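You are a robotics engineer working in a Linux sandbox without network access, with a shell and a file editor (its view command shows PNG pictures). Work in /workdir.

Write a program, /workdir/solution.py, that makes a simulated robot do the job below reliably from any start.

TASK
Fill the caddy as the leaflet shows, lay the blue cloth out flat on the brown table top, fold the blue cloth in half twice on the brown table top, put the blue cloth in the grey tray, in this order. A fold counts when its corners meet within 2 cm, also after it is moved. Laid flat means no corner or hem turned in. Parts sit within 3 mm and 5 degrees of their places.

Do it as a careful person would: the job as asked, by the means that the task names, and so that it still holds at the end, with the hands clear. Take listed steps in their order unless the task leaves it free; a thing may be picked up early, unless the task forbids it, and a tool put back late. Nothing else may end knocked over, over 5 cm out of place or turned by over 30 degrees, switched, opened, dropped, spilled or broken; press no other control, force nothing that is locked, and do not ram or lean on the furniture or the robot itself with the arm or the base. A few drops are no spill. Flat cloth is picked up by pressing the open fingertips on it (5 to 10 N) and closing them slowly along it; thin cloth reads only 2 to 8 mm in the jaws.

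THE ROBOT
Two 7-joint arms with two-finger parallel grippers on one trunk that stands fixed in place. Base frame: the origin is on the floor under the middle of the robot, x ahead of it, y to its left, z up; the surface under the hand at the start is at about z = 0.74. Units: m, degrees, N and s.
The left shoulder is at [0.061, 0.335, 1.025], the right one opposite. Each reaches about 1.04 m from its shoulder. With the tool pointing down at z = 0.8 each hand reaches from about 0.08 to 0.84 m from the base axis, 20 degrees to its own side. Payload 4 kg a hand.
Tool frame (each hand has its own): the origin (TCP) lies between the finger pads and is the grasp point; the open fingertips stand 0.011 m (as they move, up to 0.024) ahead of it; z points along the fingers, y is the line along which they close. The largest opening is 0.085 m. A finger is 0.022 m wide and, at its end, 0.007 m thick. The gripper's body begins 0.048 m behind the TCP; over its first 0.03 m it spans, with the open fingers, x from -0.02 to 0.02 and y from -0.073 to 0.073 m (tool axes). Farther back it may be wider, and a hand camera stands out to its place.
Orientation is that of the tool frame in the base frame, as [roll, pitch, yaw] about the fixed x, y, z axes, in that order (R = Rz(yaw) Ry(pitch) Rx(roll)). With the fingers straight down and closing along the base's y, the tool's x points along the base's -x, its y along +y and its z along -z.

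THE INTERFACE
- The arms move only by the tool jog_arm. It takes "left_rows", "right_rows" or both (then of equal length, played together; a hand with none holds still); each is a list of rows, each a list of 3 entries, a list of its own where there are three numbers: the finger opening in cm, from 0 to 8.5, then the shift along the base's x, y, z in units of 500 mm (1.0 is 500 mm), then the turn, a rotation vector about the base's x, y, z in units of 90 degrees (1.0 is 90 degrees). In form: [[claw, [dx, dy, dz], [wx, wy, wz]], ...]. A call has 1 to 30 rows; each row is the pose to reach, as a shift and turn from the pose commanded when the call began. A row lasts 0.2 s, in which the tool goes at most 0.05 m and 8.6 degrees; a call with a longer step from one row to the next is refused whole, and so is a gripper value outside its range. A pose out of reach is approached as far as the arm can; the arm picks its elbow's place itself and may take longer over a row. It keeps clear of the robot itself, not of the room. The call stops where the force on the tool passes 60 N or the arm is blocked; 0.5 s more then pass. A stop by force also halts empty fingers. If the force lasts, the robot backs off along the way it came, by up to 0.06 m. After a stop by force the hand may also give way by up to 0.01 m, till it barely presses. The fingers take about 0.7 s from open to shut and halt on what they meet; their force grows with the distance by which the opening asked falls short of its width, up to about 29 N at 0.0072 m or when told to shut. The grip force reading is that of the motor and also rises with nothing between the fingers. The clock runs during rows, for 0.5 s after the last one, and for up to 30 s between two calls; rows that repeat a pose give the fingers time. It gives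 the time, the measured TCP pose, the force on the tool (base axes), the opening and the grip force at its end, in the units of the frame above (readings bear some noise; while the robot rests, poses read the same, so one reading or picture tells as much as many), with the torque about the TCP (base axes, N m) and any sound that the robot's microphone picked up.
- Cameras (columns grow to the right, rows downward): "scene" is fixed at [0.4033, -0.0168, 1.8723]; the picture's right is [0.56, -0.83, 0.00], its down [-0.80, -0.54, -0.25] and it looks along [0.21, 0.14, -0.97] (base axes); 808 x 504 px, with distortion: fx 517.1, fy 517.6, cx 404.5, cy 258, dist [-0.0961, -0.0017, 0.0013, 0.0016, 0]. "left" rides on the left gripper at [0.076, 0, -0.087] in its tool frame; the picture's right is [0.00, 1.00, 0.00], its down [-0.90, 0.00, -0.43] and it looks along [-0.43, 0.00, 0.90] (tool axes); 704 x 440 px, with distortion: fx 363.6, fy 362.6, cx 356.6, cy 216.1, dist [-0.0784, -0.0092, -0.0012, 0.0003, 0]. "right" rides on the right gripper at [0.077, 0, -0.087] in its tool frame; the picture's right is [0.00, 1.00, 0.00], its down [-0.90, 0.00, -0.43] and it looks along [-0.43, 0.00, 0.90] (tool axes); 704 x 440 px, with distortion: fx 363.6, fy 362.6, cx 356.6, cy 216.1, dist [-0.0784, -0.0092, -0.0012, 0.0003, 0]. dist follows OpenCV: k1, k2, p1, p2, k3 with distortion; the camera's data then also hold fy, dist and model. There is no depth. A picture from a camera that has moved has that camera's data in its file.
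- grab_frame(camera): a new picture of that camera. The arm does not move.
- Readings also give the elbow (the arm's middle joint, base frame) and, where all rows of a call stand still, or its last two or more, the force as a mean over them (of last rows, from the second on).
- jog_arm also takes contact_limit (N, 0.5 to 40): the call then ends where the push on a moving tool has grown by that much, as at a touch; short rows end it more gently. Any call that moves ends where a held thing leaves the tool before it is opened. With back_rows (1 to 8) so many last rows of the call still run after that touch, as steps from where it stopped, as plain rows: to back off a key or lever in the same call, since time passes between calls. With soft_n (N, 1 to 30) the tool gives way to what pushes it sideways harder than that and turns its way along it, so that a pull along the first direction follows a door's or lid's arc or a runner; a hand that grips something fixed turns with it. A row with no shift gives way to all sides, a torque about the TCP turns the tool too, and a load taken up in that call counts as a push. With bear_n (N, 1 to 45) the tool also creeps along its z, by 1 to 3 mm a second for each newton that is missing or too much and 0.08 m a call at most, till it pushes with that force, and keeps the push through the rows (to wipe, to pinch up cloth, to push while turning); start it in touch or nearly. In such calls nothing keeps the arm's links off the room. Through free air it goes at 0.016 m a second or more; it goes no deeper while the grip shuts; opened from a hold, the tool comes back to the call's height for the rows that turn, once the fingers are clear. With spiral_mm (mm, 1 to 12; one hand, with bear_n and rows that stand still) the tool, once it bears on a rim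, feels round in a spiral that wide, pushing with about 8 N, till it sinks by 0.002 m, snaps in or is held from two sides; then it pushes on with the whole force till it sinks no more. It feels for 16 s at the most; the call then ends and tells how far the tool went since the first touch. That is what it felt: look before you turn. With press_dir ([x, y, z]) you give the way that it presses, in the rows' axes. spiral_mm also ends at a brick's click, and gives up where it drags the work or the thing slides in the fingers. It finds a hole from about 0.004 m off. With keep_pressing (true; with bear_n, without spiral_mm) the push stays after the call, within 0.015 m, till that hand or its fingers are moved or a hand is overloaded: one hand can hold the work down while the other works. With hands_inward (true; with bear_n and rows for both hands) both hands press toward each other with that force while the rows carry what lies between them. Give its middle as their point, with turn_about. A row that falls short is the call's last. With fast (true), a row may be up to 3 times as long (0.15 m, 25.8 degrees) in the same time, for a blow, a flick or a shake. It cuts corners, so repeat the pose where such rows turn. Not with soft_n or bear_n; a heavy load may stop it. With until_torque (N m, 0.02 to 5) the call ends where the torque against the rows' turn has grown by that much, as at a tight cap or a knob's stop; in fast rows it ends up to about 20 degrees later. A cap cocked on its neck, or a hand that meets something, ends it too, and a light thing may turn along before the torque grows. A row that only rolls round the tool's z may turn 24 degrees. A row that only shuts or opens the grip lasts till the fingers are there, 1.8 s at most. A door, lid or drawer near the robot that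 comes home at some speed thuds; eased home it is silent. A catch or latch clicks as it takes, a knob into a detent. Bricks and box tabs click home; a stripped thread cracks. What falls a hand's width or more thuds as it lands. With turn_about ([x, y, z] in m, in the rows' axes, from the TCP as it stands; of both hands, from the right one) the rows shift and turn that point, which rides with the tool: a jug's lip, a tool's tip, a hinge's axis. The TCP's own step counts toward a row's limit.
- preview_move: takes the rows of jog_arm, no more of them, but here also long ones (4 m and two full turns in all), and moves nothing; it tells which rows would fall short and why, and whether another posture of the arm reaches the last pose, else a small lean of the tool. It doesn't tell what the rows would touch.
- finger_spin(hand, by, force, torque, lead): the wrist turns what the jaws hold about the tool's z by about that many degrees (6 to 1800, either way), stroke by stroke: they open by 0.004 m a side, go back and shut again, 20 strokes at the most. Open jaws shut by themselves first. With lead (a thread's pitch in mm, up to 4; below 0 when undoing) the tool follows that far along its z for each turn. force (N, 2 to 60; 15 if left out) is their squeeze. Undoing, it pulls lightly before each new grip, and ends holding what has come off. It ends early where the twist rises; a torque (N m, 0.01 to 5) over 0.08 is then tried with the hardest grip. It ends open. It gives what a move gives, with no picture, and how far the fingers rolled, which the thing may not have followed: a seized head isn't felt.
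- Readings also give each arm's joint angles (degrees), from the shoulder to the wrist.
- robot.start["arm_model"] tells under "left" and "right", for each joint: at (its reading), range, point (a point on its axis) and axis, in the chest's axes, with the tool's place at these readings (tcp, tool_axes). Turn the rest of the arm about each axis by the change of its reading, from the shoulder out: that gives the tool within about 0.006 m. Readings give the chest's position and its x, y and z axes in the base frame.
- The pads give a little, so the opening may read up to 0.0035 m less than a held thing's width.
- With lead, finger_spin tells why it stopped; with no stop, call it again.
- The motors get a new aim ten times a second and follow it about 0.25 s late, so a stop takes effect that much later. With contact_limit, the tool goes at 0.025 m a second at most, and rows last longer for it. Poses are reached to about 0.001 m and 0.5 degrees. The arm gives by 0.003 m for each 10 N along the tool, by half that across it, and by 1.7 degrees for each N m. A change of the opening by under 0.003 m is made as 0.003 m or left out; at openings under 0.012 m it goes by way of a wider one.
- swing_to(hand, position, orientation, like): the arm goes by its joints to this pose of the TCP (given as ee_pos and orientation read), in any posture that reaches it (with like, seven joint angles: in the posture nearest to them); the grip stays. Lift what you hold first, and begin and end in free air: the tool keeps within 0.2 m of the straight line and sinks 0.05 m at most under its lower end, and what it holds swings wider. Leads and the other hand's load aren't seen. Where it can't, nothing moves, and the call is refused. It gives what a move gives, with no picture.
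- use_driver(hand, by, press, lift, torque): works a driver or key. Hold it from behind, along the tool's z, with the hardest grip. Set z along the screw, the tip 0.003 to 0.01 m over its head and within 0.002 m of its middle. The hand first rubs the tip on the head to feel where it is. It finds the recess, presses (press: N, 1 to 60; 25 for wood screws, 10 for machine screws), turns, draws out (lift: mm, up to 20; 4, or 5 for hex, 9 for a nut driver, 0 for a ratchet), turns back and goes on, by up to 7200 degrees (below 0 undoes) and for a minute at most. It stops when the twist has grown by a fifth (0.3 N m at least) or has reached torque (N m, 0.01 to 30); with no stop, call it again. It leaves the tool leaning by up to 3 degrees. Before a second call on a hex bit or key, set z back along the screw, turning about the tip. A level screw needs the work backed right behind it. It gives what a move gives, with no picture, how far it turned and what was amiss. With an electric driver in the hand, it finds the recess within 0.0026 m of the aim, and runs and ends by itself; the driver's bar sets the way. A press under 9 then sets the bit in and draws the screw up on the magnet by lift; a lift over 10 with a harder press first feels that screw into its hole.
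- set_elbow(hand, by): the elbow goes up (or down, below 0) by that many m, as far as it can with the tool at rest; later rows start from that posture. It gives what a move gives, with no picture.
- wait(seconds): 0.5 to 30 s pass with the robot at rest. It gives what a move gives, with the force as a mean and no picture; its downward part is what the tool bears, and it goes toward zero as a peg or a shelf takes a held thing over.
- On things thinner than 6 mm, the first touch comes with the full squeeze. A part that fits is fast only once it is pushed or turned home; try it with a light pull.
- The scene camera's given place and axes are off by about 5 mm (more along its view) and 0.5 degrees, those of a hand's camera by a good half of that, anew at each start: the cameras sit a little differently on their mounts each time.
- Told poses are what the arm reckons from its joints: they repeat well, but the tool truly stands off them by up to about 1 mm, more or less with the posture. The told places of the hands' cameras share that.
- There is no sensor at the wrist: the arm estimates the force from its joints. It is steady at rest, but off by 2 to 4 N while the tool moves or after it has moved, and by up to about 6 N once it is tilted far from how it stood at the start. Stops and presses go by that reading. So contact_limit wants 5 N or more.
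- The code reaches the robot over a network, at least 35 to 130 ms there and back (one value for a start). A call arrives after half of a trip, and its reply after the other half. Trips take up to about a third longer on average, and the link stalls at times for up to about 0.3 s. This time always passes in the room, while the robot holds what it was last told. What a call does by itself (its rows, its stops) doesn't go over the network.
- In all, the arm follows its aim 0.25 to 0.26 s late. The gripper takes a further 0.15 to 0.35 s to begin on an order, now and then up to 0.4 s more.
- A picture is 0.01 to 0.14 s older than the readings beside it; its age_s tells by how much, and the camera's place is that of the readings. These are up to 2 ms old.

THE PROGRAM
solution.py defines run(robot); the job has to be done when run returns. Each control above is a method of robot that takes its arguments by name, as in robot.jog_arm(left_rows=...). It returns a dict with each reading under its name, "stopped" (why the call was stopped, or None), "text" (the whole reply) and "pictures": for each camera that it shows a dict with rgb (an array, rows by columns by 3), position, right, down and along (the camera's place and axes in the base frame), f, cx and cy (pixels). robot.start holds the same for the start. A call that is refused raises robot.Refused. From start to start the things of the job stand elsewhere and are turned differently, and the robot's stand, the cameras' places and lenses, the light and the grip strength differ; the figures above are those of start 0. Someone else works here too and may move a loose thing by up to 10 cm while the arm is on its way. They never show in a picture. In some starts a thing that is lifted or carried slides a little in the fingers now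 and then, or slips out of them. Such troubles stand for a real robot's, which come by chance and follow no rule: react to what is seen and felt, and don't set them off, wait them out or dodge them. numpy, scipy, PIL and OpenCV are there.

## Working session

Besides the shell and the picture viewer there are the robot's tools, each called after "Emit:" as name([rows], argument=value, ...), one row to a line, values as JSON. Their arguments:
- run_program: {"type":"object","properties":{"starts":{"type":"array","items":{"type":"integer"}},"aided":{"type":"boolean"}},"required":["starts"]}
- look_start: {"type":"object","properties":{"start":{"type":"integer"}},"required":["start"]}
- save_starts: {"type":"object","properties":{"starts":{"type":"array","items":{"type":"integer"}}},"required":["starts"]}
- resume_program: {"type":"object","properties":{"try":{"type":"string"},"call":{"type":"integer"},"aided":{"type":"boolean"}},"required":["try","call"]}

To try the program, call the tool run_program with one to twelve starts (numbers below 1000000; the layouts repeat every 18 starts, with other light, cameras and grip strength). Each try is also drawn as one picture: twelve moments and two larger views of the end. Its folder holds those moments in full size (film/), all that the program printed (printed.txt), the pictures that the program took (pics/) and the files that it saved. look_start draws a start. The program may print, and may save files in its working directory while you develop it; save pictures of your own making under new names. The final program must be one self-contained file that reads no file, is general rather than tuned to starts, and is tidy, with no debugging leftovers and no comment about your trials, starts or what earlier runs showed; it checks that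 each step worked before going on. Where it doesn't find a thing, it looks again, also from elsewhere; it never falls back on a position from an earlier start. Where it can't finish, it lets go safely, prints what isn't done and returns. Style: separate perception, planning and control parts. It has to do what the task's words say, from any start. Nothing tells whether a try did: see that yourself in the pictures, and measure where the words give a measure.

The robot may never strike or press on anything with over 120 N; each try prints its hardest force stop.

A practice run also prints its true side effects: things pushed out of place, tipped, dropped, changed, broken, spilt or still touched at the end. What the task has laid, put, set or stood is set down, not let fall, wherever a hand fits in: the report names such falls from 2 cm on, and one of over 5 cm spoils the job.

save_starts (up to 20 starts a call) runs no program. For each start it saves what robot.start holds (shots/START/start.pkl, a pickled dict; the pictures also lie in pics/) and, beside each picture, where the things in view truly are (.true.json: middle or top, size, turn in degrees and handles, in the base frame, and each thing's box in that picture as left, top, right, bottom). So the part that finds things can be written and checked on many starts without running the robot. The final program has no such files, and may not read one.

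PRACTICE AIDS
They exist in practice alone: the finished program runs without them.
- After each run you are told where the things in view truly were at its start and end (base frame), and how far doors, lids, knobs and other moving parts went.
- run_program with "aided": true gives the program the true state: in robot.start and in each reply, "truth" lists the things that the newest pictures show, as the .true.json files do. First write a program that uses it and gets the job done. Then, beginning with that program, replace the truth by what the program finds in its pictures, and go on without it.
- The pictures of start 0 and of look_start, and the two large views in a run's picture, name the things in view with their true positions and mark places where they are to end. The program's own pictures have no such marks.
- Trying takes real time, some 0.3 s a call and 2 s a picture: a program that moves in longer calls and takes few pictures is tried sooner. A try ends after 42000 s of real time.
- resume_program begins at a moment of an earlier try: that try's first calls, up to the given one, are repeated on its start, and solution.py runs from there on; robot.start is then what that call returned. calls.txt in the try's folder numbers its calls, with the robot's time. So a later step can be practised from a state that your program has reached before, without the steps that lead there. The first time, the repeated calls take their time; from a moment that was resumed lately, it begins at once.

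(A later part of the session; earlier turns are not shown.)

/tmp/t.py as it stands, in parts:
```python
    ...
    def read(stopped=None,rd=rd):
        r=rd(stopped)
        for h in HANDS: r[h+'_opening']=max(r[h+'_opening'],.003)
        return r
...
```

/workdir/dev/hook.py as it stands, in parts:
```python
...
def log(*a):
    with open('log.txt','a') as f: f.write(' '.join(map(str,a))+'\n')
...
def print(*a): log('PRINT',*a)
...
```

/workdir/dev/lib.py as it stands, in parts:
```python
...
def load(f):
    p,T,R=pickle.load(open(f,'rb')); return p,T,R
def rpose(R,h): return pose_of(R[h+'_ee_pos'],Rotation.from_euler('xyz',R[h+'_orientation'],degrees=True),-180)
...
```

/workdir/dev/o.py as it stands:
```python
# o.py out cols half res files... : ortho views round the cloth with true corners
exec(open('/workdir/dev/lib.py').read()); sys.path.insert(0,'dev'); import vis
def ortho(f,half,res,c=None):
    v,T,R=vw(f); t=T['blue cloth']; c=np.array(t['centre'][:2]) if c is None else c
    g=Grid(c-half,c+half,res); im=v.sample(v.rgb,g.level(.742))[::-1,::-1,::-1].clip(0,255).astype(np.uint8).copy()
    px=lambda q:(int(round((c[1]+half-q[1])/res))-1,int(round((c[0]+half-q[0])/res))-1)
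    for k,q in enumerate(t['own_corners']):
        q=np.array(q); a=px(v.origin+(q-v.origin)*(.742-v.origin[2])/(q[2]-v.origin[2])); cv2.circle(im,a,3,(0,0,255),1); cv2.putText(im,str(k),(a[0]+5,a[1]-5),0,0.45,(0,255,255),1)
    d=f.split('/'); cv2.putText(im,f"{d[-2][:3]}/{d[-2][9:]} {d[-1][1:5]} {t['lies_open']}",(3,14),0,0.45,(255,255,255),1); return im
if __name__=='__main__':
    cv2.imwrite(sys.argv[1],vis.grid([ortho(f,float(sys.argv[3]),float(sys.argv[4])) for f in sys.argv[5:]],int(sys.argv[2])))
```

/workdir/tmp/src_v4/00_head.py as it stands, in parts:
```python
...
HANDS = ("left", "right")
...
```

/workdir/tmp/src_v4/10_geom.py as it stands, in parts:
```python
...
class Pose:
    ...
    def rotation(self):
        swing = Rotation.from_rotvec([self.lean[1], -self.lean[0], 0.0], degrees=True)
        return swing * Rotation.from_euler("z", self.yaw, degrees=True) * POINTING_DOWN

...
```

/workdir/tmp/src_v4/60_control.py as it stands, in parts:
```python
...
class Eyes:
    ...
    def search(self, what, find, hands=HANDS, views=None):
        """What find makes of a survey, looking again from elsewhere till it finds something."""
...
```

Emit:
run_program(starts=[78,79,80,81,82,83,84,85,86,87,88,89], aided=true)

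```text
start 78: the program ran to its end; ended at 567 s after 374 calls; force stops 0; side effects: none; picture: runs/040_start78/film.png
truly, at the start (base frame, m): cleaning caddy middle [0.583, 0.378, 0.755], turned 85.0 degrees; screen cleaner middle [0.423, 0.256, 0.791], turned 108.0 degrees; dusting brush middle [0.661, 0.474, 0.783], turned 160.0 degrees; swab tube middle [0.506, 0.349, 0.782], turned 158.0 degrees; putty tub middle [0.406, 0.433, 0.769], turned -33.0 degrees; blue cloth middle [0.585, 0.12, 0.756], its own corners [[0.484, 0.163, 0.746], [0.54, 0.124, 0.741], [0.625, 0.011, 0.741], [0.605, 0.227, 0.741]], 23% lying open; brown table top top [0.74, -0.18, 0.74], turned -90.0 degrees; cloth tray top [0.692, -0.145, 0.744], turned -83.0 degrees; grey tray middle [0.692, -0.145, 0.752], turned -83.0 degrees; white spacer middle [0.49, -0.36, 0.751], turned -90.0 degrees; white spacer middle [0.565, -0.36, 0.751], turned -90.0 degrees; teal patch lead middle [0.707, 0.653, 0.743]; white spacer middle [0.49, -0.406, 0.751], turned -90.0 degrees; caddy leaflet middle [0.878, 0.28, 0.873], turned -103.0 degrees; white spacer middle [0.565, -0.406, 0.751], turned -90.0 degrees
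truly, at the end (base frame, m): cleaning caddy middle [0.579, 0.345, 0.755], turned 83.0 degrees; screen cleaner middle [0.57, 0.272, 0.799], turned -140.0 degrees; dusting brush middle [0.576, 0.319, 0.791], turned -156.0 degrees; swab tube middle [0.581, 0.362, 0.79], turned -124.0 degrees; putty tub middle [0.588, 0.421, 0.783], turned 122.0 degrees; blue cloth middle [0.713, -0.131, 0.754], its own corners [[0.61, -0.166, 0.745], [0.723, -0.123, 0.745], [0.647, -0.217, 0.751], [0.638, -0.203, 0.745]], 25% lying open; brown table top top [0.74, -0.18, 0.74], turned -90.0 degrees; cloth tray top [0.692, -0.146, 0.744], turned -83.0 degrees; white spacer middle [0.565, -0.36, 0.751], turned -90.0 degrees; grey tray middle [0.692, -0.146, 0.752], turned -83.0 degrees; white spacer middle [0.565, -0.406, 0.751], turned -90.0 degrees; white spacer middle [0.49, -0.36, 0.751], turned -90.0 degrees; white spacer middle [0.49, -0.406, 0.751], turned -90.0 degrees; white spacer middle [0.565, -0.452, 0.751], turned -90.0 degrees; blue node board middle [0.68, -0.476, 0.765], turned -90.0 degrees; white spacer middle [0.49, -0.452, 0.751], turned -90.0 degrees

start 79: the program ran to its end; ended at 537 s after 321 calls; force stops 0; side effects: none; picture: runs/040_start79/film.png
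truly, at the start (base frame, m): cleaning caddy middle [0.61, 0.381, 0.755], turned 165.0 degrees; screen cleaner middle [0.619, 0.248, 0.791], turned -163.0 degrees; dusting brush middle [0.464, 0.347, 0.783], turned -176.0 degrees; swab tube middle [0.304, 0.314, 0.782], turned -112.0 degrees; putty tub middle [0.471, 0.171, 0.769], turned -63.0 degrees; blue cloth middle [0.506, -0.061, 0.761], its own corners [[0.415, 0.0, 0.754], [0.443, -0.052, 0.741], [0.563, -0.159, 0.744], [0.533, 0.006, 0.741]], 23% lying open; brown table top top [0.64, -0.33, 0.74], turned -90.0 degrees; cloth tray top [0.382, -0.258, 0.744], turned -96.0 degrees; teal patch lead middle [0.608, 0.503, 0.743]; grey tray middle [0.382, -0.258, 0.752], turned -96.0 degrees; teal plug middle [0.718, 0.483, 0.746], turned -90.0 degrees; black usb lead middle [0.622, 0.591, 0.743]; teal plug middle [0.718, 0.523, 0.746], turned -90.0 degrees; black usb plug middle [0.716, 0.571, 0.744], turned -90.0 degrees
truly, at the end (base frame, m): cleaning caddy middle [0.61, 0.38, 0.755], turned 165.0 degrees; screen cleaner middle [0.681, 0.362, 0.799], turned -7.0 degrees; dusting brush middle [0.635, 0.373, 0.791], turned -29.0 degrees; swab tube middle [0.592, 0.385, 0.79], turned 42.0 degrees; putty tub middle [0.541, 0.399, 0.777], turned 148.0 degrees; blue cloth middle [0.393, -0.265, 0.749], its own corners [[0.352, -0.35, 0.745], [0.311, -0.317, 0.751], [0.305, -0.319, 0.754], [0.323, -0.327, 0.753]], 27% lying open; brown table top top [0.64, -0.33, 0.74], turned -90.0 degrees; cloth tray top [0.382, -0.258, 0.744], turned -95.0 degrees; grey tray middle [0.382, -0.258, 0.752], turned -95.0 degrees; white spacer middle [0.39, -0.51, 0.751], turned -90.0 degrees; white spacer middle [0.465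, -0.51, 0.751], turned -90.0 degrees; white spacer middle [0.39, -0.556, 0.751], turned -90.0 degrees; teal patch lead middle [0.608, 0.503, 0.743]; white spacer middle [0.465, -0.556, 0.751], turned -90.0 degrees; white spacer middle [0.39, -0.602, 0.751], turned -90.0 degrees; white spacer middle [0.465, -0.602, 0.751], turned -90.0 degrees

start 80: the program ran to its end; ended at 445 s after 281 calls; force stops 0; side effects: none; picture: runs/040_start80/film.png
truly, at the start (base frame, m): cleaning caddy middle [0.697, 0.301, 0.755], turned 84.0 degrees; screen cleaner middle [0.551, 0.275, 0.791], turned -152.0 degrees; dusting brush middle [0.609, 0.248, 0.783], turned -102.0 degrees; swab tube middle [0.459, 0.438, 0.782], turned 78.0 degrees; putty tub middle [0.46, 0.356, 0.769], turned 67.0 degrees; blue cloth middle [0.619, 0.092, 0.756], its own corners [[0.514, 0.145, 0.747], [0.554, 0.108, 0.741], [0.661, -0.002, 0.741], [0.751, 0.135, 0.768]], 28% lying open; brown table top top [0.74, -0.18, 0.74], turned -90.0 degrees; cloth tray top [0.518, -0.133, 0.744], turned -83.0 degrees; grey tray middle [0.518, -0.133, 0.752], turned -83.0 degrees
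truly, at the end (base frame, m): cleaning caddy middle [0.697, 0.302, 0.755], turned 84.0 degrees; screen cleaner middle [0.688, 0.228, 0.799], turned -26.0 degrees; dusting brush middle [0.693, 0.276, 0.791], turned -52.0 degrees; swab tube middle [0.699, 0.321, 0.79], turned 132.0 degrees; putty tub middle [0.704, 0.372, 0.777], turned 147.0 degrees; blue cloth middle [0.519, -0.116, 0.753], its own corners [[0.451, -0.096, 0.745], [0.468, -0.202, 0.745], [0.489, -0.218, 0.745], [0.463, -0.129, 0.745]], 27% lying open; brown table top top [0.74, -0.18, 0.74], turned -90.0 degrees; cloth tray top [0.519, -0.132, 0.744], turned -83.0 degrees; grey tray middle [0.519, -0.132, 0.752], turned -83.0 degrees; white spacer middle [0.49, -0.36, 0.751], turned -90.0 degrees; white spacer middle [0.565, -0.36, 0.751], turned -90.0 degrees; white spacer middle [0.49, -0.406, 0.751], turned -90.0 degrees; white spacer middle [0.565, -0.406, 0.751], turned -90.0 degrees; white spacer middle [0.49, -0.452, 0.751], turned -90.0 degrees; white spacer middle [0.565, -0.452, 0.751], turned -90.0 degrees; white spacer middle [0.49, -0.498, 0.751], turned -90.0 degrees

start 81: the program ran to its end; ended at 679 s after 420 calls; force stops 0; side effects: none; picture: runs/040_start81/film.png
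truly, at the start (base frame, m): cleaning caddy middle [0.477, 0.101, 0.755], turned -3.0 degrees; screen cleaner middle [0.642, 0.138, 0.791], turned 125.0 degrees; dusting brush middle [0.699, 0.25, 0.783], turned 129.0 degrees; swab tube middle [0.513, 0.232, 0.782], turned 23.0 degrees; putty tub middle [0.459, 0.31, 0.769], turned 109.0 degrees; blue cloth middle [0.6, -0.079, 0.756], its own corners [[0.491, -0.039, 0.741], [0.535, -0.074, 0.741], [0.667, -0.166, 0.741], [0.622, -0.026, 0.756]], 26% lying open; brown table top top [0.74, -0.33, 0.74], turned -90.0 degrees; cloth tray top [0.543, -0.339, 0.744], turned -96.0 degrees; grey tray middle [0.543, -0.339, 0.752], turned -96.0 degrees; white spacer middle [0.49, -0.51, 0.751], turned -90.0 degrees; white spacer middle [0.565, -0.51, 0.751], turned -90.0 degrees
truly, at the end (base frame, m): cleaning caddy middle [0.477, 0.103, 0.755], turned -3.0 degrees; screen cleaner middle [0.404, 0.107, 0.799], turned 142.0 degrees; dusting brush middle [0.452, 0.105, 0.791], turned 131.0 degrees; swab tube middle [0.495, 0.103, 0.79], turned 32.0 degrees; putty tub middle [0.548, 0.1, 0.777], turned 113.0 degrees; blue cloth middle [0.577, -0.338, 0.753], its own corners [[0.522, -0.41, 0.745], [0.526, -0.403, 0.756], [0.51, -0.404, 0.75], [0.511, -0.381, 0.745]], 23% lying open; brown table top top [0.74, -0.33, 0.74], turned -90.0 degrees; cloth tray top [0.545, -0.338, 0.744], turned -95.0 degrees; white spacer middle [0.49, -0.51, 0.751], turned -90.0 degrees; white spacer middle [0.565, -0.51, 0.751], turned -90.0 degrees; white spacer middle [0.49, -0.556, 0.751], turned -90.0 degrees; grey tray middle [0.545, -0.338, 0.752], turned -95.0 degrees; white spacer middle [0.565, -0.556, 0.751], turned -90.0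 degrees; white spacer middle [0.49, -0.602, 0.751], turned -90.0 degrees; white spacer middle [0.565, -0.602, 0.751], turned -90.0 degrees; white spacer middle [0.49, -0.648, 0.751], turned -90.0 degrees

start 82: the program ran to its end; ended at 542 s after 337 calls; force stops 0; side effects: none; picture: runs/040_start82/film.png
truly, at the start (base frame, m): cleaning caddy middle [0.657, 0.415, 0.755], turned 35.0 degrees; screen cleaner middle [0.562, 0.261, 0.791], turned 66.0 degrees; dusting brush middle [0.376, 0.28, 0.783], turned -14.0 degrees; swab tube middle [0.447, 0.351, 0.782], turned 123.0 degrees; putty tub middle [0.484, 0.475, 0.769], turned 151.0 degrees; blue cloth middle [0.568, 0.105, 0.76], its own corners [[0.477, 0.156, 0.755], [0.517, 0.068, 0.742], [0.624, 0.003, 0.741], [0.545, 0.169, 0.741]], 19% lying open; brown table top top [0.69, -0.18, 0.74], turned -90.0 degrees; cloth tray top [0.534, -0.145, 0.744], turned -90.0 degrees; grey tray middle [0.534, -0.145, 0.752], turned -90.0 degrees; white spacer middle [0.44, -0.36, 0.751], turned -90.0 degrees; white spacer middle [0.515, -0.36, 0.751], turned -90.0 degrees; teal patch lead middle [0.657, 0.653, 0.743]; white spacer middle [0.44, -0.406, 0.751], turned -90.0 degrees; white spacer middle [0.515, -0.406, 0.751], turned -90.0 degrees
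truly, at the end (base frame, m): cleaning caddy middle [0.657, 0.415, 0.755], turned 36.0 degrees; screen cleaner middle [0.596, 0.372, 0.799], turned 133.0 degrees; dusting brush middle [0.635, 0.4, 0.791], turned 36.0 degrees; swab tube middle [0.672, 0.427, 0.79], turned 153.0 degrees; putty tub middle [0.713, 0.456, 0.777], turned 167.0 degrees; blue cloth middle [0.513, -0.106, 0.758], its own corners [[0.478, -0.226, 0.745], [0.523, 0.012, 0.741], [0.404, -0.048, 0.74], [0.469, -0.214, 0.746]], 38% lying open; brown table top top [0.69, -0.18, 0.74], turned -90.0 degrees; cloth tray top [0.537, -0.146, 0.744], turned -89.0 degrees; white spacer middle [0.515, -0.36, 0.751], turned -90.0 degrees; white spacer middle [0.44, -0.36, 0.751], turned -90.0 degrees; grey tray middle [0.537, -0.146, 0.752], turned -89.0 degrees; white spacer middle [0.515, -0.406, 0.751], turned -90.0 degrees; white spacer middle [0.44, -0.406, 0.751], turned -90.0 degrees; white spacer middle [0.515, -0.452, 0.751], turned -90.0 degrees; white spacer middle [0.44, -0.452, 0.751], turned -90.0 degrees; white spacer middle [0.515, -0.498, 0.751], turned -90.0 degrees

start 83: the program ran to its end; ended at 729 s after 457 calls; force stops 0; side effects: none; picture: runs/040_start83/film.png
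truly, at the start (base frame, m): cleaning caddy middle [0.578, 0.443, 0.755], turned 157.0 degrees; screen cleaner middle [0.525, 0.316, 0.791], turned 55.0 degrees; dusting brush middle [0.406, 0.325, 0.783], turned -17.0 degrees; swab tube middle [0.574, 0.175, 0.782], turned 64.0 degrees; putty tub middle [0.41, 0.239, 0.769], turned 51.0 degrees; blue cloth middle [0.538, 0.027, 0.756], its own corners [[0.422, 0.051, 0.748], [0.466, -0.01, 0.741], [0.607, -0.041, 0.741], [0.575, 0.08, 0.748]], 28% lying open; brown table top top [0.69, -0.28, 0.74], turned -90.0 degrees; cloth tray top [0.665, -0.37, 0.744], turned -90.0 degrees
truly, at the end (base frame, m): cleaning caddy middle [0.577, 0.442, 0.755], turned 158.0 degrees; screen cleaner middle [0.645, 0.414, 0.799], turned -150.0 degrees; swab tube middle [0.56, 0.449, 0.79], turned -122.0 degrees; putty tub middle [0.512, 0.469, 0.777], turned -133.0 degrees; blue cloth middle [0.693, -0.361, 0.752], its own corners [[0.614, -0.432, 0.75], [0.64, -0.408, 0.745], [0.659, -0.426, 0.745], [0.609, -0.43, 0.752]], 26% lying open; brown table top top [0.69, -0.28, 0.74], turned -90.0 degrees; cloth tray top [0.665, -0.367, 0.744], turned -89.0 degrees; white spacer middle [0.515, -0.46, 0.751], turned -90.0 degrees; blue node board middle [0.63, -0.576, 0.765], turned -90.0 degrees; white spacer middle [0.515, -0.506, 0.751], turned -90.0 degrees; grey tray middle [0.665, -0.367, 0.752], turned -89.0 degrees; white spacer middle [0.515, -0.552, 0.751], turned -90.0 degrees; white spacer middle [0.515, -0.598, 0.751], turned -90.0 degrees; white spacer middle [0.44, -0.46, 0.751], turned -90.0 degrees; white spacer middle [0.44, -0.506, 0.751], turned -90.0 degrees; white spacer middle [0.44, -0.552, 0.751], turned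 -90.0 degrees

start 84: the program ran to its end; ended at 594 s after 366 calls; force stops 0; side effects: none; picture: runs/040_start84/film.png
truly, at the start (base frame, m): cleaning caddy middle [0.63, 0.288, 0.755], turned -119.0 degrees; screen cleaner middle [0.437, 0.405, 0.791], turned -56.0 degrees; dusting brush middle [0.482, 0.187, 0.783], turned -170.0 degrees; swab tube middle [0.518, 0.414, 0.782], turned 124.0 degrees; putty tub middle [0.478, 0.249, 0.769], turned -113.0 degrees; blue cloth middle [0.49, 0.069, 0.761], its own corners [[0.388, 0.103, 0.752], [0.441, 0.065, 0.741], [0.524, -0.033, 0.741], [0.485, 0.125, 0.747]], 22% lying open; brown table top top [0.69, -0.23, 0.74], turned -90.0 degrees; cloth tray top [0.555, -0.206, 0.744], turned -108.0 degrees; grey tray middle [0.555, -0.206, 0.752], turned -108.0 degrees
truly, at the end (base frame, m): cleaning caddy middle [0.63, 0.288, 0.755], turned -119.0 degrees; screen cleaner middle [0.665, 0.353, 0.799], turned 175.0 degrees; dusting brush middle [0.642, 0.311, 0.791], turned 127.0 degrees; swab tube middle [0.621, 0.272, 0.79], turned -3.0 degrees; putty tub middle [0.596, 0.226, 0.777], turned 110.0 degrees; blue cloth middle [0.547, -0.17, 0.757], its own corners [[0.453, -0.24, 0.745], [0.47, -0.12, 0.741], [0.589, -0.059, 0.749], [0.532, -0.243, 0.745]], 40% lying open; brown table top top [0.69, -0.23, 0.74], turned -90.0 degrees; cloth tray top [0.554, -0.208, 0.744], turned -109.0 degrees; white spacer middle [0.515, -0.41, 0.751], turned -90.0 degrees; grey tray middle [0.554, -0.208, 0.752], turned -109.0 degrees; white spacer middle [0.44, -0.41, 0.751], turned -90.0 degrees; white spacer middle [0.515, -0.456, 0.751], turned -90.0 degrees; white spacer middle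 [0.44, -0.456, 0.751], turned -90.0 degrees; white spacer middle [0.515, -0.502, 0.751], turned -90.0 degrees; white spacer middle [0.44, -0.502, 0.751], turned -90.0 degrees; white spacer middle [0.515, -0.548, 0.751], turned -90.0 degrees

start 85: the program ran to its end; ended at 807 s after 507 calls; force stops 0; side effects: none; picture: runs/040_start85/film.png
truly, at the start (base frame, m): cleaning caddy middle [0.671, 0.33, 0.755], turned -104.0 degrees; screen cleaner middle [0.446, 0.169, 0.791], turned -174.0 degrees; dusting brush middle [0.562, 0.397, 0.783], turned 104.0 degrees; swab tube middle [0.482, 0.349, 0.782], turned 21.0 degrees; putty tub middle [0.535, 0.245, 0.769], turned 34.0 degrees; blue cloth middle [0.543, 0.06, 0.756], its own corners [[0.434, 0.132, 0.748], [0.466, 0.064, 0.741], [0.576, -0.029, 0.744], [0.655, 0.148, 0.742]], 35% lying open; brown table top top [0.74, -0.23, 0.74], turned -90.0 degrees; cloth tray top [0.593, -0.242, 0.744], turned -87.0 degrees; grey tray middle [0.593, -0.242, 0.752], turned -87.0 degrees; white spacer middle [0.565, -0.41, 0.751], turned -90.0 degrees; white spacer middle [0.49, -0.41, 0.751], turned -90.0 degrees
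truly, at the end (base frame, m): cleaning caddy middle [0.67, 0.328, 0.755], turned -104.0 degrees; screen cleaner middle [0.688, 0.399, 0.799], turned 103.0 degrees; dusting brush middle [0.676, 0.352, 0.791], turned -4.0 degrees; swab tube middle [0.666, 0.31, 0.79], turned -86.0 degrees; putty tub middle [0.652, 0.258, 0.777], turned -58.0 degrees; blue cloth middle [0.608, -0.219, 0.753], its own corners [[0.542, -0.229, 0.745], [0.531, -0.225, 0.754], [0.538, -0.272, 0.745], [0.561, -0.316, 0.745]], 27% lying open; brown table top top [0.74, -0.23, 0.74], turned -90.0 degrees; cloth tray top [0.598, -0.245, 0.744], turned -87.0 degrees; white spacer middle [0.565, -0.41, 0.751], turned -90.0 degrees; white spacer middle [0.49, -0.41, 0.751], turned -90.0 degrees; white spacer middle [0.565, -0.456, 0.751], turned -90.0 degrees; grey tray middle [0.598, -0.245, 0.752], turned -87.0 degrees; white spacer middle [0.49, -0.456, 0.751], turned -90.0 degrees; white spacer middle [0.565, -0.502, 0.751], turned -90.0 degrees; white spacer middle [0.49, -0.502, 0.751], turned -90.0 degrees; white spacer middle [0.565, -0.548, 0.751], turned -90.0 degrees

start 86: the program ran to its end; ended at 762 s after 454 calls; force stops 0; side effects: none; picture: runs/040_start86/film.png
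truly, at the start (base frame, m): cleaning caddy middle [0.591, 0.449, 0.755], turned -98.0 degrees; screen cleaner middle [0.437, 0.181, 0.791], turned -158.0 degrees; dusting brush middle [0.486, 0.321, 0.783], turned 20.0 degrees; swab tube middle [0.437, 0.438, 0.782], turned 11.0 degrees; putty tub middle [0.562, 0.201, 0.769], turned 45.0 degrees; blue cloth middle [0.481, 0.091, 0.758], its own corners [[0.372, 0.128, 0.743], [0.424, 0.081, 0.741], [0.534, -0.013, 0.741], [0.485, 0.15, 0.754]], 25% lying open; brown table top top [0.64, -0.23, 0.74], turned -90.0 degrees; cloth tray top [0.513, -0.231, 0.744], turned -116.0 degrees; caddy leaflet middle [0.806, 0.237, 0.873], turned -76.0 degrees; teal patch lead middle [0.608, 0.603, 0.743]; grey tray middle [0.513, -0.231, 0.752], turned -116.0 degrees; teal plug middle [0.718, 0.583, 0.746], turned -90.0 degrees; teal plug middle [0.718, 0.623, 0.746], turned -90.0 degrees; black usb lead middle [0.622, 0.691, 0.743]; black usb plug middle [0.716, 0.671, 0.744], turned -90.0 degrees
truly, at the end (base frame, m): cleaning caddy middle [0.591, 0.449, 0.755], turned -98.0 degrees; screen cleaner middle [0.601, 0.522, 0.799], turned 124.0 degrees; swab tube middle [0.589, 0.43, 0.79], turned -106.0 degrees; putty tub middle [0.581, 0.378, 0.777], turned -40.0 degrees; blue cloth middle [0.534, -0.243, 0.75], its own corners [[0.468, -0.287, 0.746], [0.437, -0.267, 0.746], [0.438, -0.269, 0.745], [0.437, -0.265, 0.745]], 25% lying open; brown table top top [0.64, -0.23, 0.74], turned -90.0 degrees; cloth tray top [0.514, -0.231, 0.744], turned -115.0 degrees; white spacer middle [0.465, -0.41, 0.751], turned -90.0 degrees; white spacer middle [0.39, -0.41, 0.751], turned -90.0 degrees; grey tray middle [0.514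, -0.231, 0.752], turned -115.0 degrees; white spacer middle [0.465, -0.456, 0.751], turned -90.0 degrees; white spacer middle [0.39, -0.456, 0.751], turned -90.0 degrees; white spacer middle [0.465, -0.502, 0.751], turned -90.0 degrees; white spacer middle [0.39, -0.502, 0.751], turned -90.0 degrees; white spacer middle [0.465, -0.548, 0.751], turned -90.0 degrees; blue node board middle [0.58, -0.526, 0.765], turned -90.0 degrees

start 87: the program ran to its end; ended at 521 s after 322 calls; force stops 0; side effects: none; picture: runs/040_start87/film.png
truly, at the start (base frame, m): cleaning caddy middle [0.608, 0.244, 0.755], turned 81.0 degrees; screen cleaner middle [0.442, 0.204, 0.791], turned 168.0 degrees; dusting brush middle [0.555, 0.396, 0.783], turned 97.0 degrees; swab tube middle [0.523, 0.234, 0.782], turned -57.0 degrees; putty tub middle [0.473, 0.383, 0.769], turned -13.0 degrees; blue cloth middle [0.559, 0.059, 0.755], its own corners [[0.454, 0.121, 0.741], [0.496, 0.068, 0.741], [0.622, -0.032, 0.741], [0.609, 0.131, 0.742]], 26% lying open; brown table top top [0.69, -0.23, 0.74], turned -90.0 degrees; cloth tray top [0.624, -0.199, 0.744], turned -109.0 degrees; caddy leaflet middle [0.794, 0.268, 0.873], turned -87.0 degrees; grey tray middle [0.624, -0.199, 0.752], turned -109.0 degrees; teal patch lead middle [0.658, 0.603, 0.743]; teal plug middle [0.768, 0.583, 0.746], turned -90.0 degrees
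truly, at the end (base frame, m): cleaning caddy middle [0.608, 0.245, 0.755], turned 81.0 degrees; screen cleaner middle [0.596, 0.172, 0.799], turned -94.0 degrees; dusting brush middle [0.604, 0.221, 0.791], turned 173.0 degrees; swab tube middle [0.611, 0.264, 0.79], turned 18.0 degrees; putty tub middle [0.62, 0.315, 0.777], turned 58.0 degrees; blue cloth middle [0.636, -0.198, 0.749], its own corners [[0.562, -0.24, 0.775], [0.537, -0.213, 0.75], [0.54, -0.223, 0.75], [0.585, -0.239, 0.749]], 26% lying open; brown table top top [0.69, -0.23, 0.74], turned -90.0 degrees; cloth tray top [0.624, -0.199, 0.744], turned -109.0 degrees; grey tray middle [0.624, -0.199, 0.752], turned -109.0 degrees; white spacer middle [0.515, -0.41, 0.751], turned -90.0 degrees; white spacer middle [0.515, -0.456, 0.751], turned -90.0 degrees; white spacer middle [0.44, -0.41, 0.751], turned -90.0 degrees; white spacer middle [0.44, -0.456, 0.751], turned -90.0 degrees; white spacer middle [0.515, -0.502, 0.751], turned -90.0 degrees; blue node board middle [0.63, -0.526, 0.765], turned -90.0 degrees; white spacer middle [0.44, -0.502, 0.751], turned -90.0 degrees

start 88: the program ran to its end; ended at 506 s after 324 calls; force stops 0; side effects: none; picture: runs/040_start88/film.png
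truly, at the start (base frame, m): cleaning caddy middle [0.646, 0.336, 0.755], turned 32.0 degrees; screen cleaner middle [0.785, 0.549, 0.791], turned -179.0 degrees; dusting brush middle [0.553, 0.447, 0.783], turned 98.0 degrees; swab tube middle [0.737, 0.458, 0.782], turned 168.0 degrees; putty tub middle [0.476, 0.469, 0.769], turned 62.0 degrees; blue cloth middle [0.564, 0.142, 0.758], its own corners [[0.464, 0.179, 0.743], [0.513, 0.122, 0.741], [0.597, 0.036, 0.741], [0.568, 0.235, 0.741]], 22% lying open; brown table top top [0.74, -0.13, 0.74], turned -90.0 degrees; cloth tray top [0.617, -0.106, 0.744], turned -84.0 degrees; grey tray middle [0.617, -0.106, 0.752], turned -84.0 degrees; white spacer middle [0.49, -0.31, 0.751], turned -90.0 degrees
truly, at the end (base frame, m): cleaning caddy middle [0.645, 0.337, 0.755], turned 32.0 degrees; screen cleaner middle [0.582, 0.298, 0.799], turned -166.0 degrees; dusting brush middle [0.623, 0.324, 0.791], turned 116.0 degrees; swab tube middle [0.66, 0.347, 0.79], turned -65.0 degrees; putty tub middle [0.705, 0.376, 0.777], turned 80.0 degrees; blue cloth middle [0.598, -0.071, 0.756], its own corners [[0.589, -0.141, 0.745], [0.564, -0.146, 0.754], [0.478, -0.004, 0.751], [0.525, 0.038, 0.741]], 32% lying open; brown table top top [0.74, -0.13, 0.74], turned -90.0 degrees; cloth tray top [0.621, -0.108, 0.744], turned -85.0 degrees; white spacer middle [0.565, -0.31, 0.751], turned -90.0 degrees; grey tray middle [0.621, -0.108, 0.752], turned -85.0 degrees; white spacer middle [0.49, -0.31, 0.751], turned -90.0 degrees; white spacer middle [0.565, -0.356, 0.751], turned -90.0 degrees; white spacer middle [0.49, -0.356, 0.751], turned -90.0 degrees; white spacer middle [0.565, -0.402, 0.751], turned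 -90.0 degrees; white spacer middle [0.49, -0.402, 0.751], turned -90.0 degrees; white spacer middle [0.565, -0.448, 0.751], turned -90.0 degrees

start 89: the program ran to its end; ended at 457 s after 300 calls; force stops 0; side effects: none; picture: runs/040_start89/film.png
truly, at the start (base frame, m): cleaning caddy middle [0.591, 0.309, 0.755], turned 84.0 degrees; screen cleaner middle [0.315, 0.405, 0.791], turned -58.0 degrees; dusting brush middle [0.564, 0.484, 0.783], turned 49.0 degrees; swab tube middle [0.423, 0.272, 0.782], turned -29.0 degrees; putty tub middle [0.474, 0.339, 0.769], turned 178.0 degrees; blue cloth middle [0.524, 0.104, 0.758], its own corners [[0.426, 0.16, 0.75], [0.46, 0.113, 0.741], [0.545, 0.004, 0.741], [0.573, 0.147, 0.753]], 26% lying open; brown table top top [0.64, -0.18, 0.74], turned -90.0 degrees; cloth tray top [0.463, -0.182, 0.744], turned -86.0 degrees; grey tray middle [0.463, -0.182, 0.752], turned -86.0 degrees; white spacer middle [0.465, -0.36, 0.751], turned -90.0 degrees; white spacer middle [0.39, -0.36, 0.751], turned -90.0 degrees; teal patch lead middle [0.607, 0.653, 0.743]; white spacer middle [0.465, -0.406, 0.751], turned -90.0 degrees; white spacer middle [0.39, -0.406, 0.751], turned -90.0 degrees
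truly, at the end (base frame, m): cleaning caddy middle [0.591, 0.31, 0.755], turned 84.0 degrees; screen cleaner middle [0.582, 0.236, 0.799], turned 11.0 degrees; dusting brush middle [0.587, 0.284, 0.791], turned 115.0 degrees; swab tube middle [0.592, 0.329, 0.79], turned 68.0 degrees; putty tub middle [0.598, 0.381, 0.777], turned -97.0 degrees; blue cloth middle [0.498, -0.179, 0.751], its own corners [[0.432, -0.262, 0.747], [0.428, -0.253, 0.745], [0.444, -0.251, 0.745], [0.489, -0.23, 0.745]], 25% lying open; brown table top top [0.64, -0.18, 0.74], turned -90.0 degrees; cloth tray top [0.461, -0.18, 0.744], turned -87.0 degrees; white spacer middle [0.39, -0.36, 0.751], turned -90.0 degrees; white spacer middle [0.465, -0.36, 0.751], turned -90.0 degrees; grey tray middle [0.461, -0.18, 0.752], turned -87.0 degrees; white spacer middle [0.39, -0.406, 0.751], turned -90.0 degrees; white spacer middle [0.465, -0.406, 0.751], turned -90.0 degrees; white spacer middle [0.39, -0.452, 0.751], turned -90.0 degrees; white spacer middle [0.465, -0.452, 0.751], turned -90.0 degrees; white spacer middle [0.39, -0.498, 0.751], turned -90.0 degrees
```

```bash
cd /workdir; cat > dev/sum.py <<'EOF'
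import sys,re,glob
for d in sorted(glob.glob(f'runs/{sys.argv[1]}_start*'),key=lambda d:int(d.split('start')[1])):
    L=open(d+'/log.txt').read().split('\n'); out=[]; on=False
    for l in L:
        m=re.match(r'LOOK sh (\S+)',l)
        if m:
            p=[int(x) for x in re.findall(r' \d\d:(\d+)',l)]
            out.append(f"{m[1][1:] if m[1][0]=='0' else m[1]}"+(f"<{max(p)}{'' if len(p) in(2,6) else '+'}>" if p and on else ''))
        elif l.startswith('  take'):
            o=re.findall(r'o(\d+\.\d)',l)
            if 'l:[' in l or 'r:[' in l: on=on or len(out)>1 and float(re.match(r'[\d.]+',out[-1])[0])>.9
            out.append('T'+'/'.join(o) if on else 't')
        elif 'plan_pull' in l: out.append('p')
        elif l.startswith('FOLD2'): out.append('\n      F2-'+l.split()[1])
        elif l.startswith('SCOOP'): out[-1]+=l[6:l.index(')')+1].replace(' ','').replace('0.0','')
        elif l.startswith(('PRINT','  STOP')): out.append('['+l.strip()[:70]+']')
        elif l.startswith('END'): out.append(l[:l.index('#')])
    print(d[-2:] if d[-3]=='t' else d[-3:],' '.join(out))
EOF
python3 dev/sum.py 040
```

```text
78 [STOP 52 stopped in row 7 (left hand): the held thing left the tool; th] [PRINT putty tub: stopped in row 7 (left hand): the held thing left the] [PRINT putty tub: it is not where it was; looking again] .21 t .46 t .89 t .93 p .98 p .97 p 1.00 T2.0/2.0 .51<8> 
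      F2-one T2.9 .23<55+> T2.3(8,22,10) .24<53+> T2.9(15,28,10) .24<80+> T2.9(4,3,12) .24<72+> T4.0(8,28,10) .26<69+> .26<69+> T4.0 .27<63+> END 02:63 03:46 23:18 
79 [STOP 54 stopped in row 7 (left hand): the held thing left the tool; th] [PRINT putty tub: stopped in row 7 (left hand): the held thing left the] .23 t .33 t .78 t .90 p .92 p .99 p .99 T2.0/2.4 .51<8> 
      F2-one T2.8 .25<43> T2.4(8,28,10) .26<45> T2.4(15,28,10) .26<44> T2.4(4,3,12) .26<41> T2.8(8,22,10) .27<50> .27<50> T2.8 .31<57> END 01:53 02:57 03:38 12:7 13:16 23:20 
80 .27 t .44 t .96 p .95 p 1.00 T2.0/2.0 .50<8> 
      F2-two T2.7/3.2 .26<54> T1.5(8,22,10) .26<54> T2.0(8,28,10) .26<53> T2.0(15,28,10) .27<53> T2.0(4,3,12) .29<53+> .29<53+> T2.5 .29<74+> END 03:35 12:26 13:73 
81 .26 t .43 t .46 t [PRINT cloth: it slipped out of the fingers; looking again] [STOP 139 stopped in row 13 (left hand): the arm was blocked; the comma] .26 t .35 t .74 t .71 t .92 p .94 p .97 t .99 p .98 p 1.00 T1.9/1.9 .50<8> 
      F2-one T2.3 .42<4> T2.3 .36<6> T6.1 .22<40> T2.7(4,3,12) .24<32> T2.3(8,22,10) .23<33> T2.7(8,28,10) .23<35> T2.7(15,28,10) .23<32> .23<32> T2.3 .26<31> END 01:14 02:14 03:31 12:17 13:29 23:24 
82 [STOP 16 stopped in row 4 (left hand): the held thing left the tool; th] [PRINT screen cleaner: stopped in row 4 (left hand): the held thing lef] .19 t .61 t .87 t .98 p .98 p .99 t 1.00 p .97 p .98 p .99 T2.0/2.0 .50<13> 
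      F2-two T2.9/2.9 .27<47> T1.6(15,28,10) .27<47> T2.0(4,3,12) .26<45> T2.3(8,28,10) .26<45> T2.0(8,22,10) .27<44> .27<44> T2.0 .40<15+> END 03:15 
83 .28 t .56 t [STOP 124 stopped in row 5 (right hand): the held thing left the tool; ] [PRINT cloth: it slipped out of the fingers; looking again] .23 t .73 t .48 t .82 t .86 t .91 t .88 t .93 t .86 t .98 p 1.00 p .97 p 1.01 T2.0/2.0 .51<3> 
      F2-one T2.7 .27<31> T3.2(8,28,10) .26<34> T2.5(4,3,12) .25<29> T3.2(8,22,10) .25<29> T2.5(15,28,10) .25<29> .25<29> T2.7 .29<51> END 01:36 02:46 03:6 12:26 13:39 23:51 
84 [STOP 52 stopped in row 5 (left hand): the held thing left the tool; th] [PRINT putty tub: stopped in row 5 (left hand): the held thing left the] .21 t .45 t .72 t .95 p .97 p .99 t .98 p .99 p .99 p .99 T2.0/2.0 .50<7> 
      F2-two T2.7/2.5 .46<15> T2.7/3.2 .24<53> T2.0(8,28,10) .24<48> T3.5(4,3,12) .26<78+> T2.0(15,28,10) .27<76+> T2.0(8,22,10) .27<75+> .27<75+> T1.5 .42<79+> END 03:79 
85 .35 t .91 t .98 p .99 p .98 t .99 t .98 p .99 p .98 t .99 t .99 p .98 p 1.02 t 1.01 p .98 p 1.00 t .97 p .99 t 1.00 p 1.00 p 1.00 t .99 p .99 T2.0/2.0 .51<24> 
      F2-one T2.7 .25<25> T1.6(15,28,10) .25<29> T2.7(4,3,12) .26<32> T1.6(8,22,10) .26<24> T1.6(8,28,10) .26<24> .26<24> T2.0 .28<50+> END 01:15 02:43 12:48 23:50 
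86 .23 t [STOP 100 stopped in row 8 (left hand): the arm was blocked (arm near t] .69 t [STOP 117 stopped in row 5 (right hand): the held thing left the tool; ] [PRINT cloth: it slipped out of the fingers; looking again] .23 t .67 t .73 t .73 t .98 t .89 p .96 p .99 t .98 p .96 p 1.01 p .98 p 1.01 T2.0/2.0 .51<7> 
      F2-one T2.4 .41<13> T11.7 .37<15> T5.5 .23<35> T5.3(8,28,10) .24<43> T9.7(15,28,10) .24<24> T9.9(4,3,12) .25<26> T7.9(8,22,10) .24<27> .24<27> T5.5 .27<38> END 01:37 02:35 03:38 12:2 13:2 23:4 
87 .25 t .43 t .74 t .94 p .96 p .99 T2.1/2.1 .49<16> 
      F2-one T2.3 .47<22> T2.3 .46<44> T2.8 .27<48> T2.1(8,28,10) .27<47> T1.6(15,28,10) .27<47> T2.3(4,3,12) .25<46> T1.6(8,22,10) .26<46> .26<46> T2.3 .29<55> END 01:44 02:37 03:35 12:10 13:55 23:48 
88 .22 t .65 t [PRINT cloth: it slipped out of the fingers; looking again] .26 t .58 t .97 p .99 p 1.00 p 1.01 p 1.01 T2.1/2.1 .50<6> 
      F2-two T2.7/2.7 .26<62> T2.1(8,22,10) .27<57> T2.1(15,28,10) .27<53> T2.4(8,28,10) .27<48> T2.1(4,3,12) .27<48> .27<48> T1.5 .34<64> END 01:27 23:64 
89 .24 t .47 t .78 t .98 p .98 p 1.02 p 1.01 T2.0/2.3 .50<7> 
      F2-two T2.6/3.3 .24<48> T2.3(8,28,10) .24<42> T2.6(8,22,10) .24<38> T3.3(4,3,12) .25<63> T2.3(15,28,10) .24<61> .24<61> T2.6 .27<65> END 01:10 02:16 03:65 12:16 13:65 23:50 
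```

```bash
cd /workdir && for s in 80 82 84 88 89 83 85; do echo == $s; grep -B1 -A4 FOLD2 runs/040_start$s/log.txt | grep -v FOLD2| sed 's/LOOK sh //; s/ d\[.*sw\[[0-9,]*\]//; s/ t[0-9]* rt[0-9]*//' | head -4 | cut -c1-200; done
```

```text
== 80
0.50 L[144,295,141,297] 01:4 23:8 #159 [[663,-101,1],[663,-103,5],[367,-104,1],[373,-99,1]] 0.51
  take #163  l:[126,119,-116,-112]o2.7 r:[-125,-118,117,113]o3.2 01:9 23:6
  lay #168  l:[-136,-91,-118,-116]o2.5 r:[135,90,117,115]o3.2 01:54 02:32 03:30 12:27 13:26 23:5
0.26 L[146,152,132,128] 01:54 02:32 03:29 12:27 13:26 23:5 #175 [[407,40,6],[452,11,1],[425,14,1],[427,19,1]] 0.26
== 82
0.50 L[137,291,143,295] 01:13 23:12 #227 [[624,-105,7],[614,-97,3],[333,-91,1],[332,-103,4]] 0.49
  take #231  l:[117,114,-127,-118]o2.9 r:[-117,-114,127,118]o2.9 01:12 23:16
  lay #236  l:[-89,-125,-131,-116]o2.9 r:[89,125,131,116]o2.9 01:42 02:48 03:30 12:6 13:16 23:20
0.27 L[146,134,152,145] 01:42 02:47 03:30 12:6 13:15 23:19 #243 [[441,8,1],[406,30,5],[400,31,5],[413,17,8]] 0.27
== 84
0.50 L[296,137,295,135] 01:4 23:7 #241 [[338,-103,2],[335,-101,1],[633,-100,1],[628,-95,3]] 0.5
  take #245  l:[-117,-120,127,115]o2.7 r:[116,119,-128,-116]o2.5 01:4 23:13
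0.46 L[263,140,280,136] 01:4 23:15 #253 [[350,-100,1],[347,-98,1],[630,-98,1],[616,-94,3]] 0.46
  take #257  l:[-114,-118,114,93]o2.7 r:[114,118,-114,-93]o3.2 01:4 23:21
== 88
0.50 L[296,131,291,140] 03:4 12:6 #217 [[667,-101,4],[375,-100,1],[372,-96,4],[665,-103,1]] 0.49
  take #221  l:[116,-117,-126,118]o2.7 r:[-116,117,126,-118]o2.7 03:3 12:11
  lay #226  l:[-80,-116,-136,-109]o2.7 r:c0[5,82,27]o3.3y-270 01:36 02:60 03:29 12:27 13:7 23:33
0.26 L[129,162,143,135] 01:40 02:62 03:32 12:26 13:9 23:33 #233 [[468,24,1],[428,26,4],[409,43,6],[436,25,1]] 0.27
== 89
0.50 L[138,294,137,299] 01:7 23:4 #186 [[336,-104,7],[335,-100,1],[630,-105,2],[627,-103,3]] 0.52
  take #190  l:[-116,-116,129,116]o2.6 r:[117,117,-128,-115]o3.3 01:7 23:13
  lay #195  l:[-115,-110,-112,-76]o2.6 r:c3[6,76,27]o3.3y-270 01:10 02:16 03:40 12:8 13:34 23:37
0.24 L[142,141,136,130] 01:11 02:18 03:48 12:9 13:41 23:37 #202 [[410,-7,9],[416,-2,1],[421,5,1],[457,-3,1]] 0.25
== 83
0.51 L[297,139,298,138] 03:3 12:2 #341 [[337,-100,8],[631,-99,10],[629,-100,11],[336,-103,9]] 0.5
  take #345  r:[119,-119,-117,119]o2.7 03:4 12:2
  lay #349  r:[117,100,91,120]o2.7 01:27 02:27 03:4 12:26 13:29 23:31
0.27 L[141,157,142,143] 01:26 02:27 03:4 12:25 13:29 23:31 #355 [[418,-201,8],[435,-182,1],[444,-205,1],[415,-200,11]] 0.26
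== 85
0.51 L[291,141,300,142] 03:9 12:24 #395 [[673,-103,1],[389,-89,1],[371,-105,4],[665,-105,5]] 0.51
  take #399  r:[-141,108,121,-119]o2.7 03:23 12:21
  lay #403  r:[100,108,118,113]o2.7 01:14 02:26 03:15 12:23 13:18 23:18
0.25 L[125,144,142,145] 01:14 02:25 03:15 12:23 13:18 23:17 #409 [[451,-67,1],[443,-58,8],[434,-77,17],[438,-74,1]] 0.24
```

```bash
cd /workdir && python3 dev/o.py tmp/a.png 4 0.115 0.0006 runs/040_start80/p174l* runs/040_start82/p242l* runs/040_start88/p232l* runs/040_start89/p201l* runs/040_start83/p354l* runs/040_start85/p408l* $(ls runs/040_start79/*l_look.pkl | sed -n 9p) $(ls runs/040_start78/*l_look.pkl | sed -n 9p)
```

```text
(no output)
```

View /workdir/tmp/a.png

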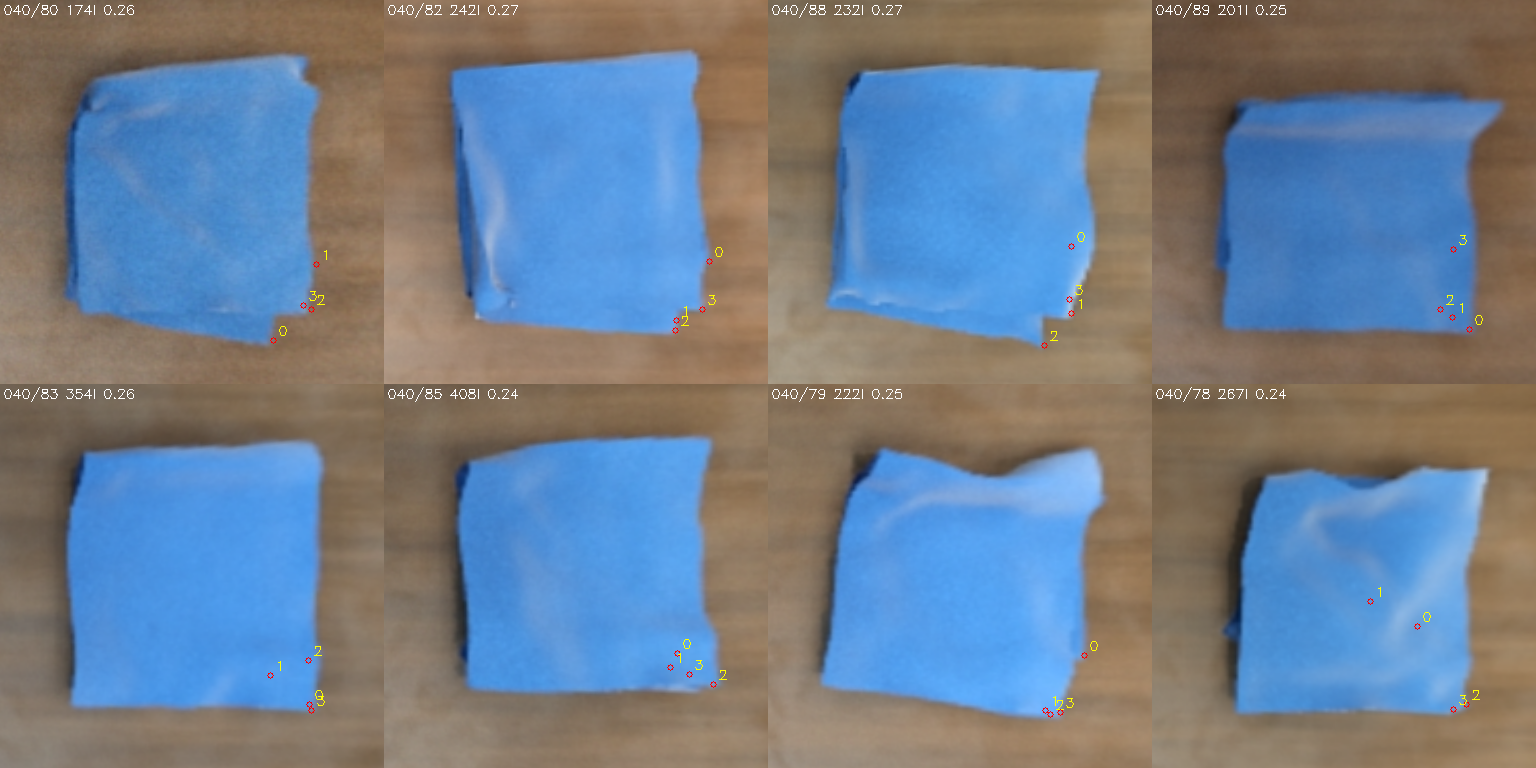

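```bash
cd /workdir && cat > dev/t29.py <<'EOF'
exec(open('/workdir/dev/lib.py').read())
for d in sorted(glob.glob('runs/037_start*')+glob.glob('runs/040_start*'))+sys.argv[1:]:
    L=open(d+'/log.txt').read().split('\n'); prev=None; out=[]
    for i,l in enumerate(L):
        if l.startswith('LOOK'): prev=(float(l.split()[2]),np.array(json.loads(re.search(r'\[\[.*\]\]',l)[0])),l)
        if l.startswith('  take') and i+2<len(L) and L[i+1].startswith('  lay') and prev[0]>.35 and ('l:[' in l or 'r:[' in l):
            nx=L[i+2]; C1=np.array(json.loads(re.search(r'\[\[.*\]\]',nx)[0])); C0=prev[1]
            T=[load(sorted(glob.glob(d+f"/p{int(re.search(r'#(\d+)',x)[1])+1:03d}*"))[0]) for x in (l,L[i+1])]
            hs=[h for h in HANDS if T[0][2][h+'_opening']<.02]
            if prev[0]>.9:
                order=np.argsort(-C0[:,0]) ; ax=1; flip=None
            else:
                order=sorted(range(4),key=lambda k:(C0[k,0]<C0[:,0].mean(), -C0[k,2] if C0[k,0]>C0[:,0].mean() else C0[k,2])); ax=0
            def dist(t):
                R=t[2]; c=np.array(t[1]['blue cloth']['own_corners']); p=rpose(R,'right'); u=p.rotation.apply([0,1,0]); return np.abs((c-p.pos)@u)*1e3
            a,b=dist(T[0]),dist(T[1])
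            if prev[0]>.9: order=np.argsort(C1[:,2])
            sp=max(int(x) for x in re.findall(r' \d\d:(\d+)',nx))
            out.append(('F1 ' if prev[0]>.9 else f'F2x{len(hs)} ')+' '.join(f'c{k}:{a[k]:.0f}>{b[k]:.0f}' for k in order)+f' ={sp}')
    if out: print(d[5:8],d[-2:],' | '.join(out))
EOF
python3 dev/t29.py
```

```text
037 66 F1 c0:130>130 c1:131>133 c3:128>130 c2:129>131 =12 | F2x2 c2:128>123 c1:131>132 c0:131>133 c3:124>129 =10
037 67 F1 c0:133>130 c3:133>129 c2:130>127 c1:122>123 =22 | F2x2 c2:132>123 c3:133>133 c0:130>132 c1:119>125 =23
037 68 F1 c0:128>127 c1:126>124 c3:128>126 c2:131>132 =9 | F2x2 c3:131>125 c0:127>127 c1:130>133 c2:126>132 =11
037 70 F1 c0:131>130 c1:130>132 c2:130>123 c3:128>130 =10 | F2x2 c0:133>121 c1:133>131 c2:131>131 c3:115>106 =32
037 72 F1 c0:132>129 c1:126>129 c2:131>132 c3:132>130 =4 | F2x2 c2:117>112 c3:128>117 c0:130>133 c1:127>131 =26
037 73 F1 c1:132>129 c2:131>134 c0:130>131 c3:129>133 =6 | F2x2 c3:114>108 c2:128>131 c1:131>133 c0:130>131 =25
037 74 F1 c1:131>129 c2:132>133 c0:129>133 c3:129>130 =7 | F2x2 c3:126>123 c2:131>132 c1:133>136 c0:134>135 =16
037 75 F1 c0:131>135 c1:126>118 c2:129>129 c3:129>130 =19 | F2x2 c0:119>115 c1:107>116 c2:128>131 c3:129>130 =26
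037 76 F1 c1:130>133 c2:131>129 c0:133>134 c3:131>133 =8 | F2x2 c0:133>133 c1:137>112 c2:134>182 c3:131>133 =79
040 78 F1 c3:132>133 c0:127>131 c2:128>130 c1:132>128 =8 | F2x1 c1:123>55 c0:130>68 c3:119>117 c2:118>113 =55
040 79 F1 c1:124>129 c2:131>130 c3:131>133 c0:132>131 =8 | F2x1 c0:120>92 c1:119>125 c2:121>127 c3:121>126 =43
040 80 F1 c0:128>129 c2:131>133 c3:131>129 c1:130>131 =8 | F2x2 c1:118>90 c0:125>135 c2:117>117 c3:113>115 =54
040 81 F1 c2:129>125 c1:129>132 c3:124>128 c0:131>132 =8 | F2x1 c0:76>24 c3:75>35 c2:87>60 c1:80>65 =40
040 82 F1 c2:128>118 c1:123>126 c3:131>130 c0:132>134 =13 | F2x2 c0:117>89 c1:114>125 c2:127>131 c3:118>117 =47
040 83 F1 c0:127>129 c3:132>132 c1:129>126 c2:132>128 =3 | F2x1 c2:117>91 c1:119>100 c0:119>117 c3:119>120 =31
040 84 F1 c1:132>131 c2:128>130 c0:131>133 c3:122>125 =7 | F2x2 c3:93>66 c2:114>97 c0:114>117 c1:118>112 =53
040 85 F1 c0:131>132 c1:118>118 c2:131>134 c3:134>134 =24 | F2x1 c3:119>113 c0:141>100 c1:108>108 c2:121>118 =25
040 86 F1 c1:130>134 c3:127>127 c2:132>130 c0:132>130 =7 | F2x1 c0:85>58 c3:98>86 c1:101>98 c2:102>90 =35
040 87 F1 c1:130>131 c2:125>126 c3:128>125 c0:122>124 =16 | F2x1 c3:99>75 c2:113>113 c1:118>123 c0:75>88 =48
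040 88 F1 c1:126>129 c3:131>132 c0:129>130 c2:130>124 =6 | F2x2 c0:115>82 c3:118>111 c1:117>118 c2:126>138 =62
040 89 F1 c1:129>130 c2:127>133 c3:132>131 c0:131>133 =7 | F2x2 c3:115>76 c2:128>112 c1:117>110 c0:117>115 =48
```

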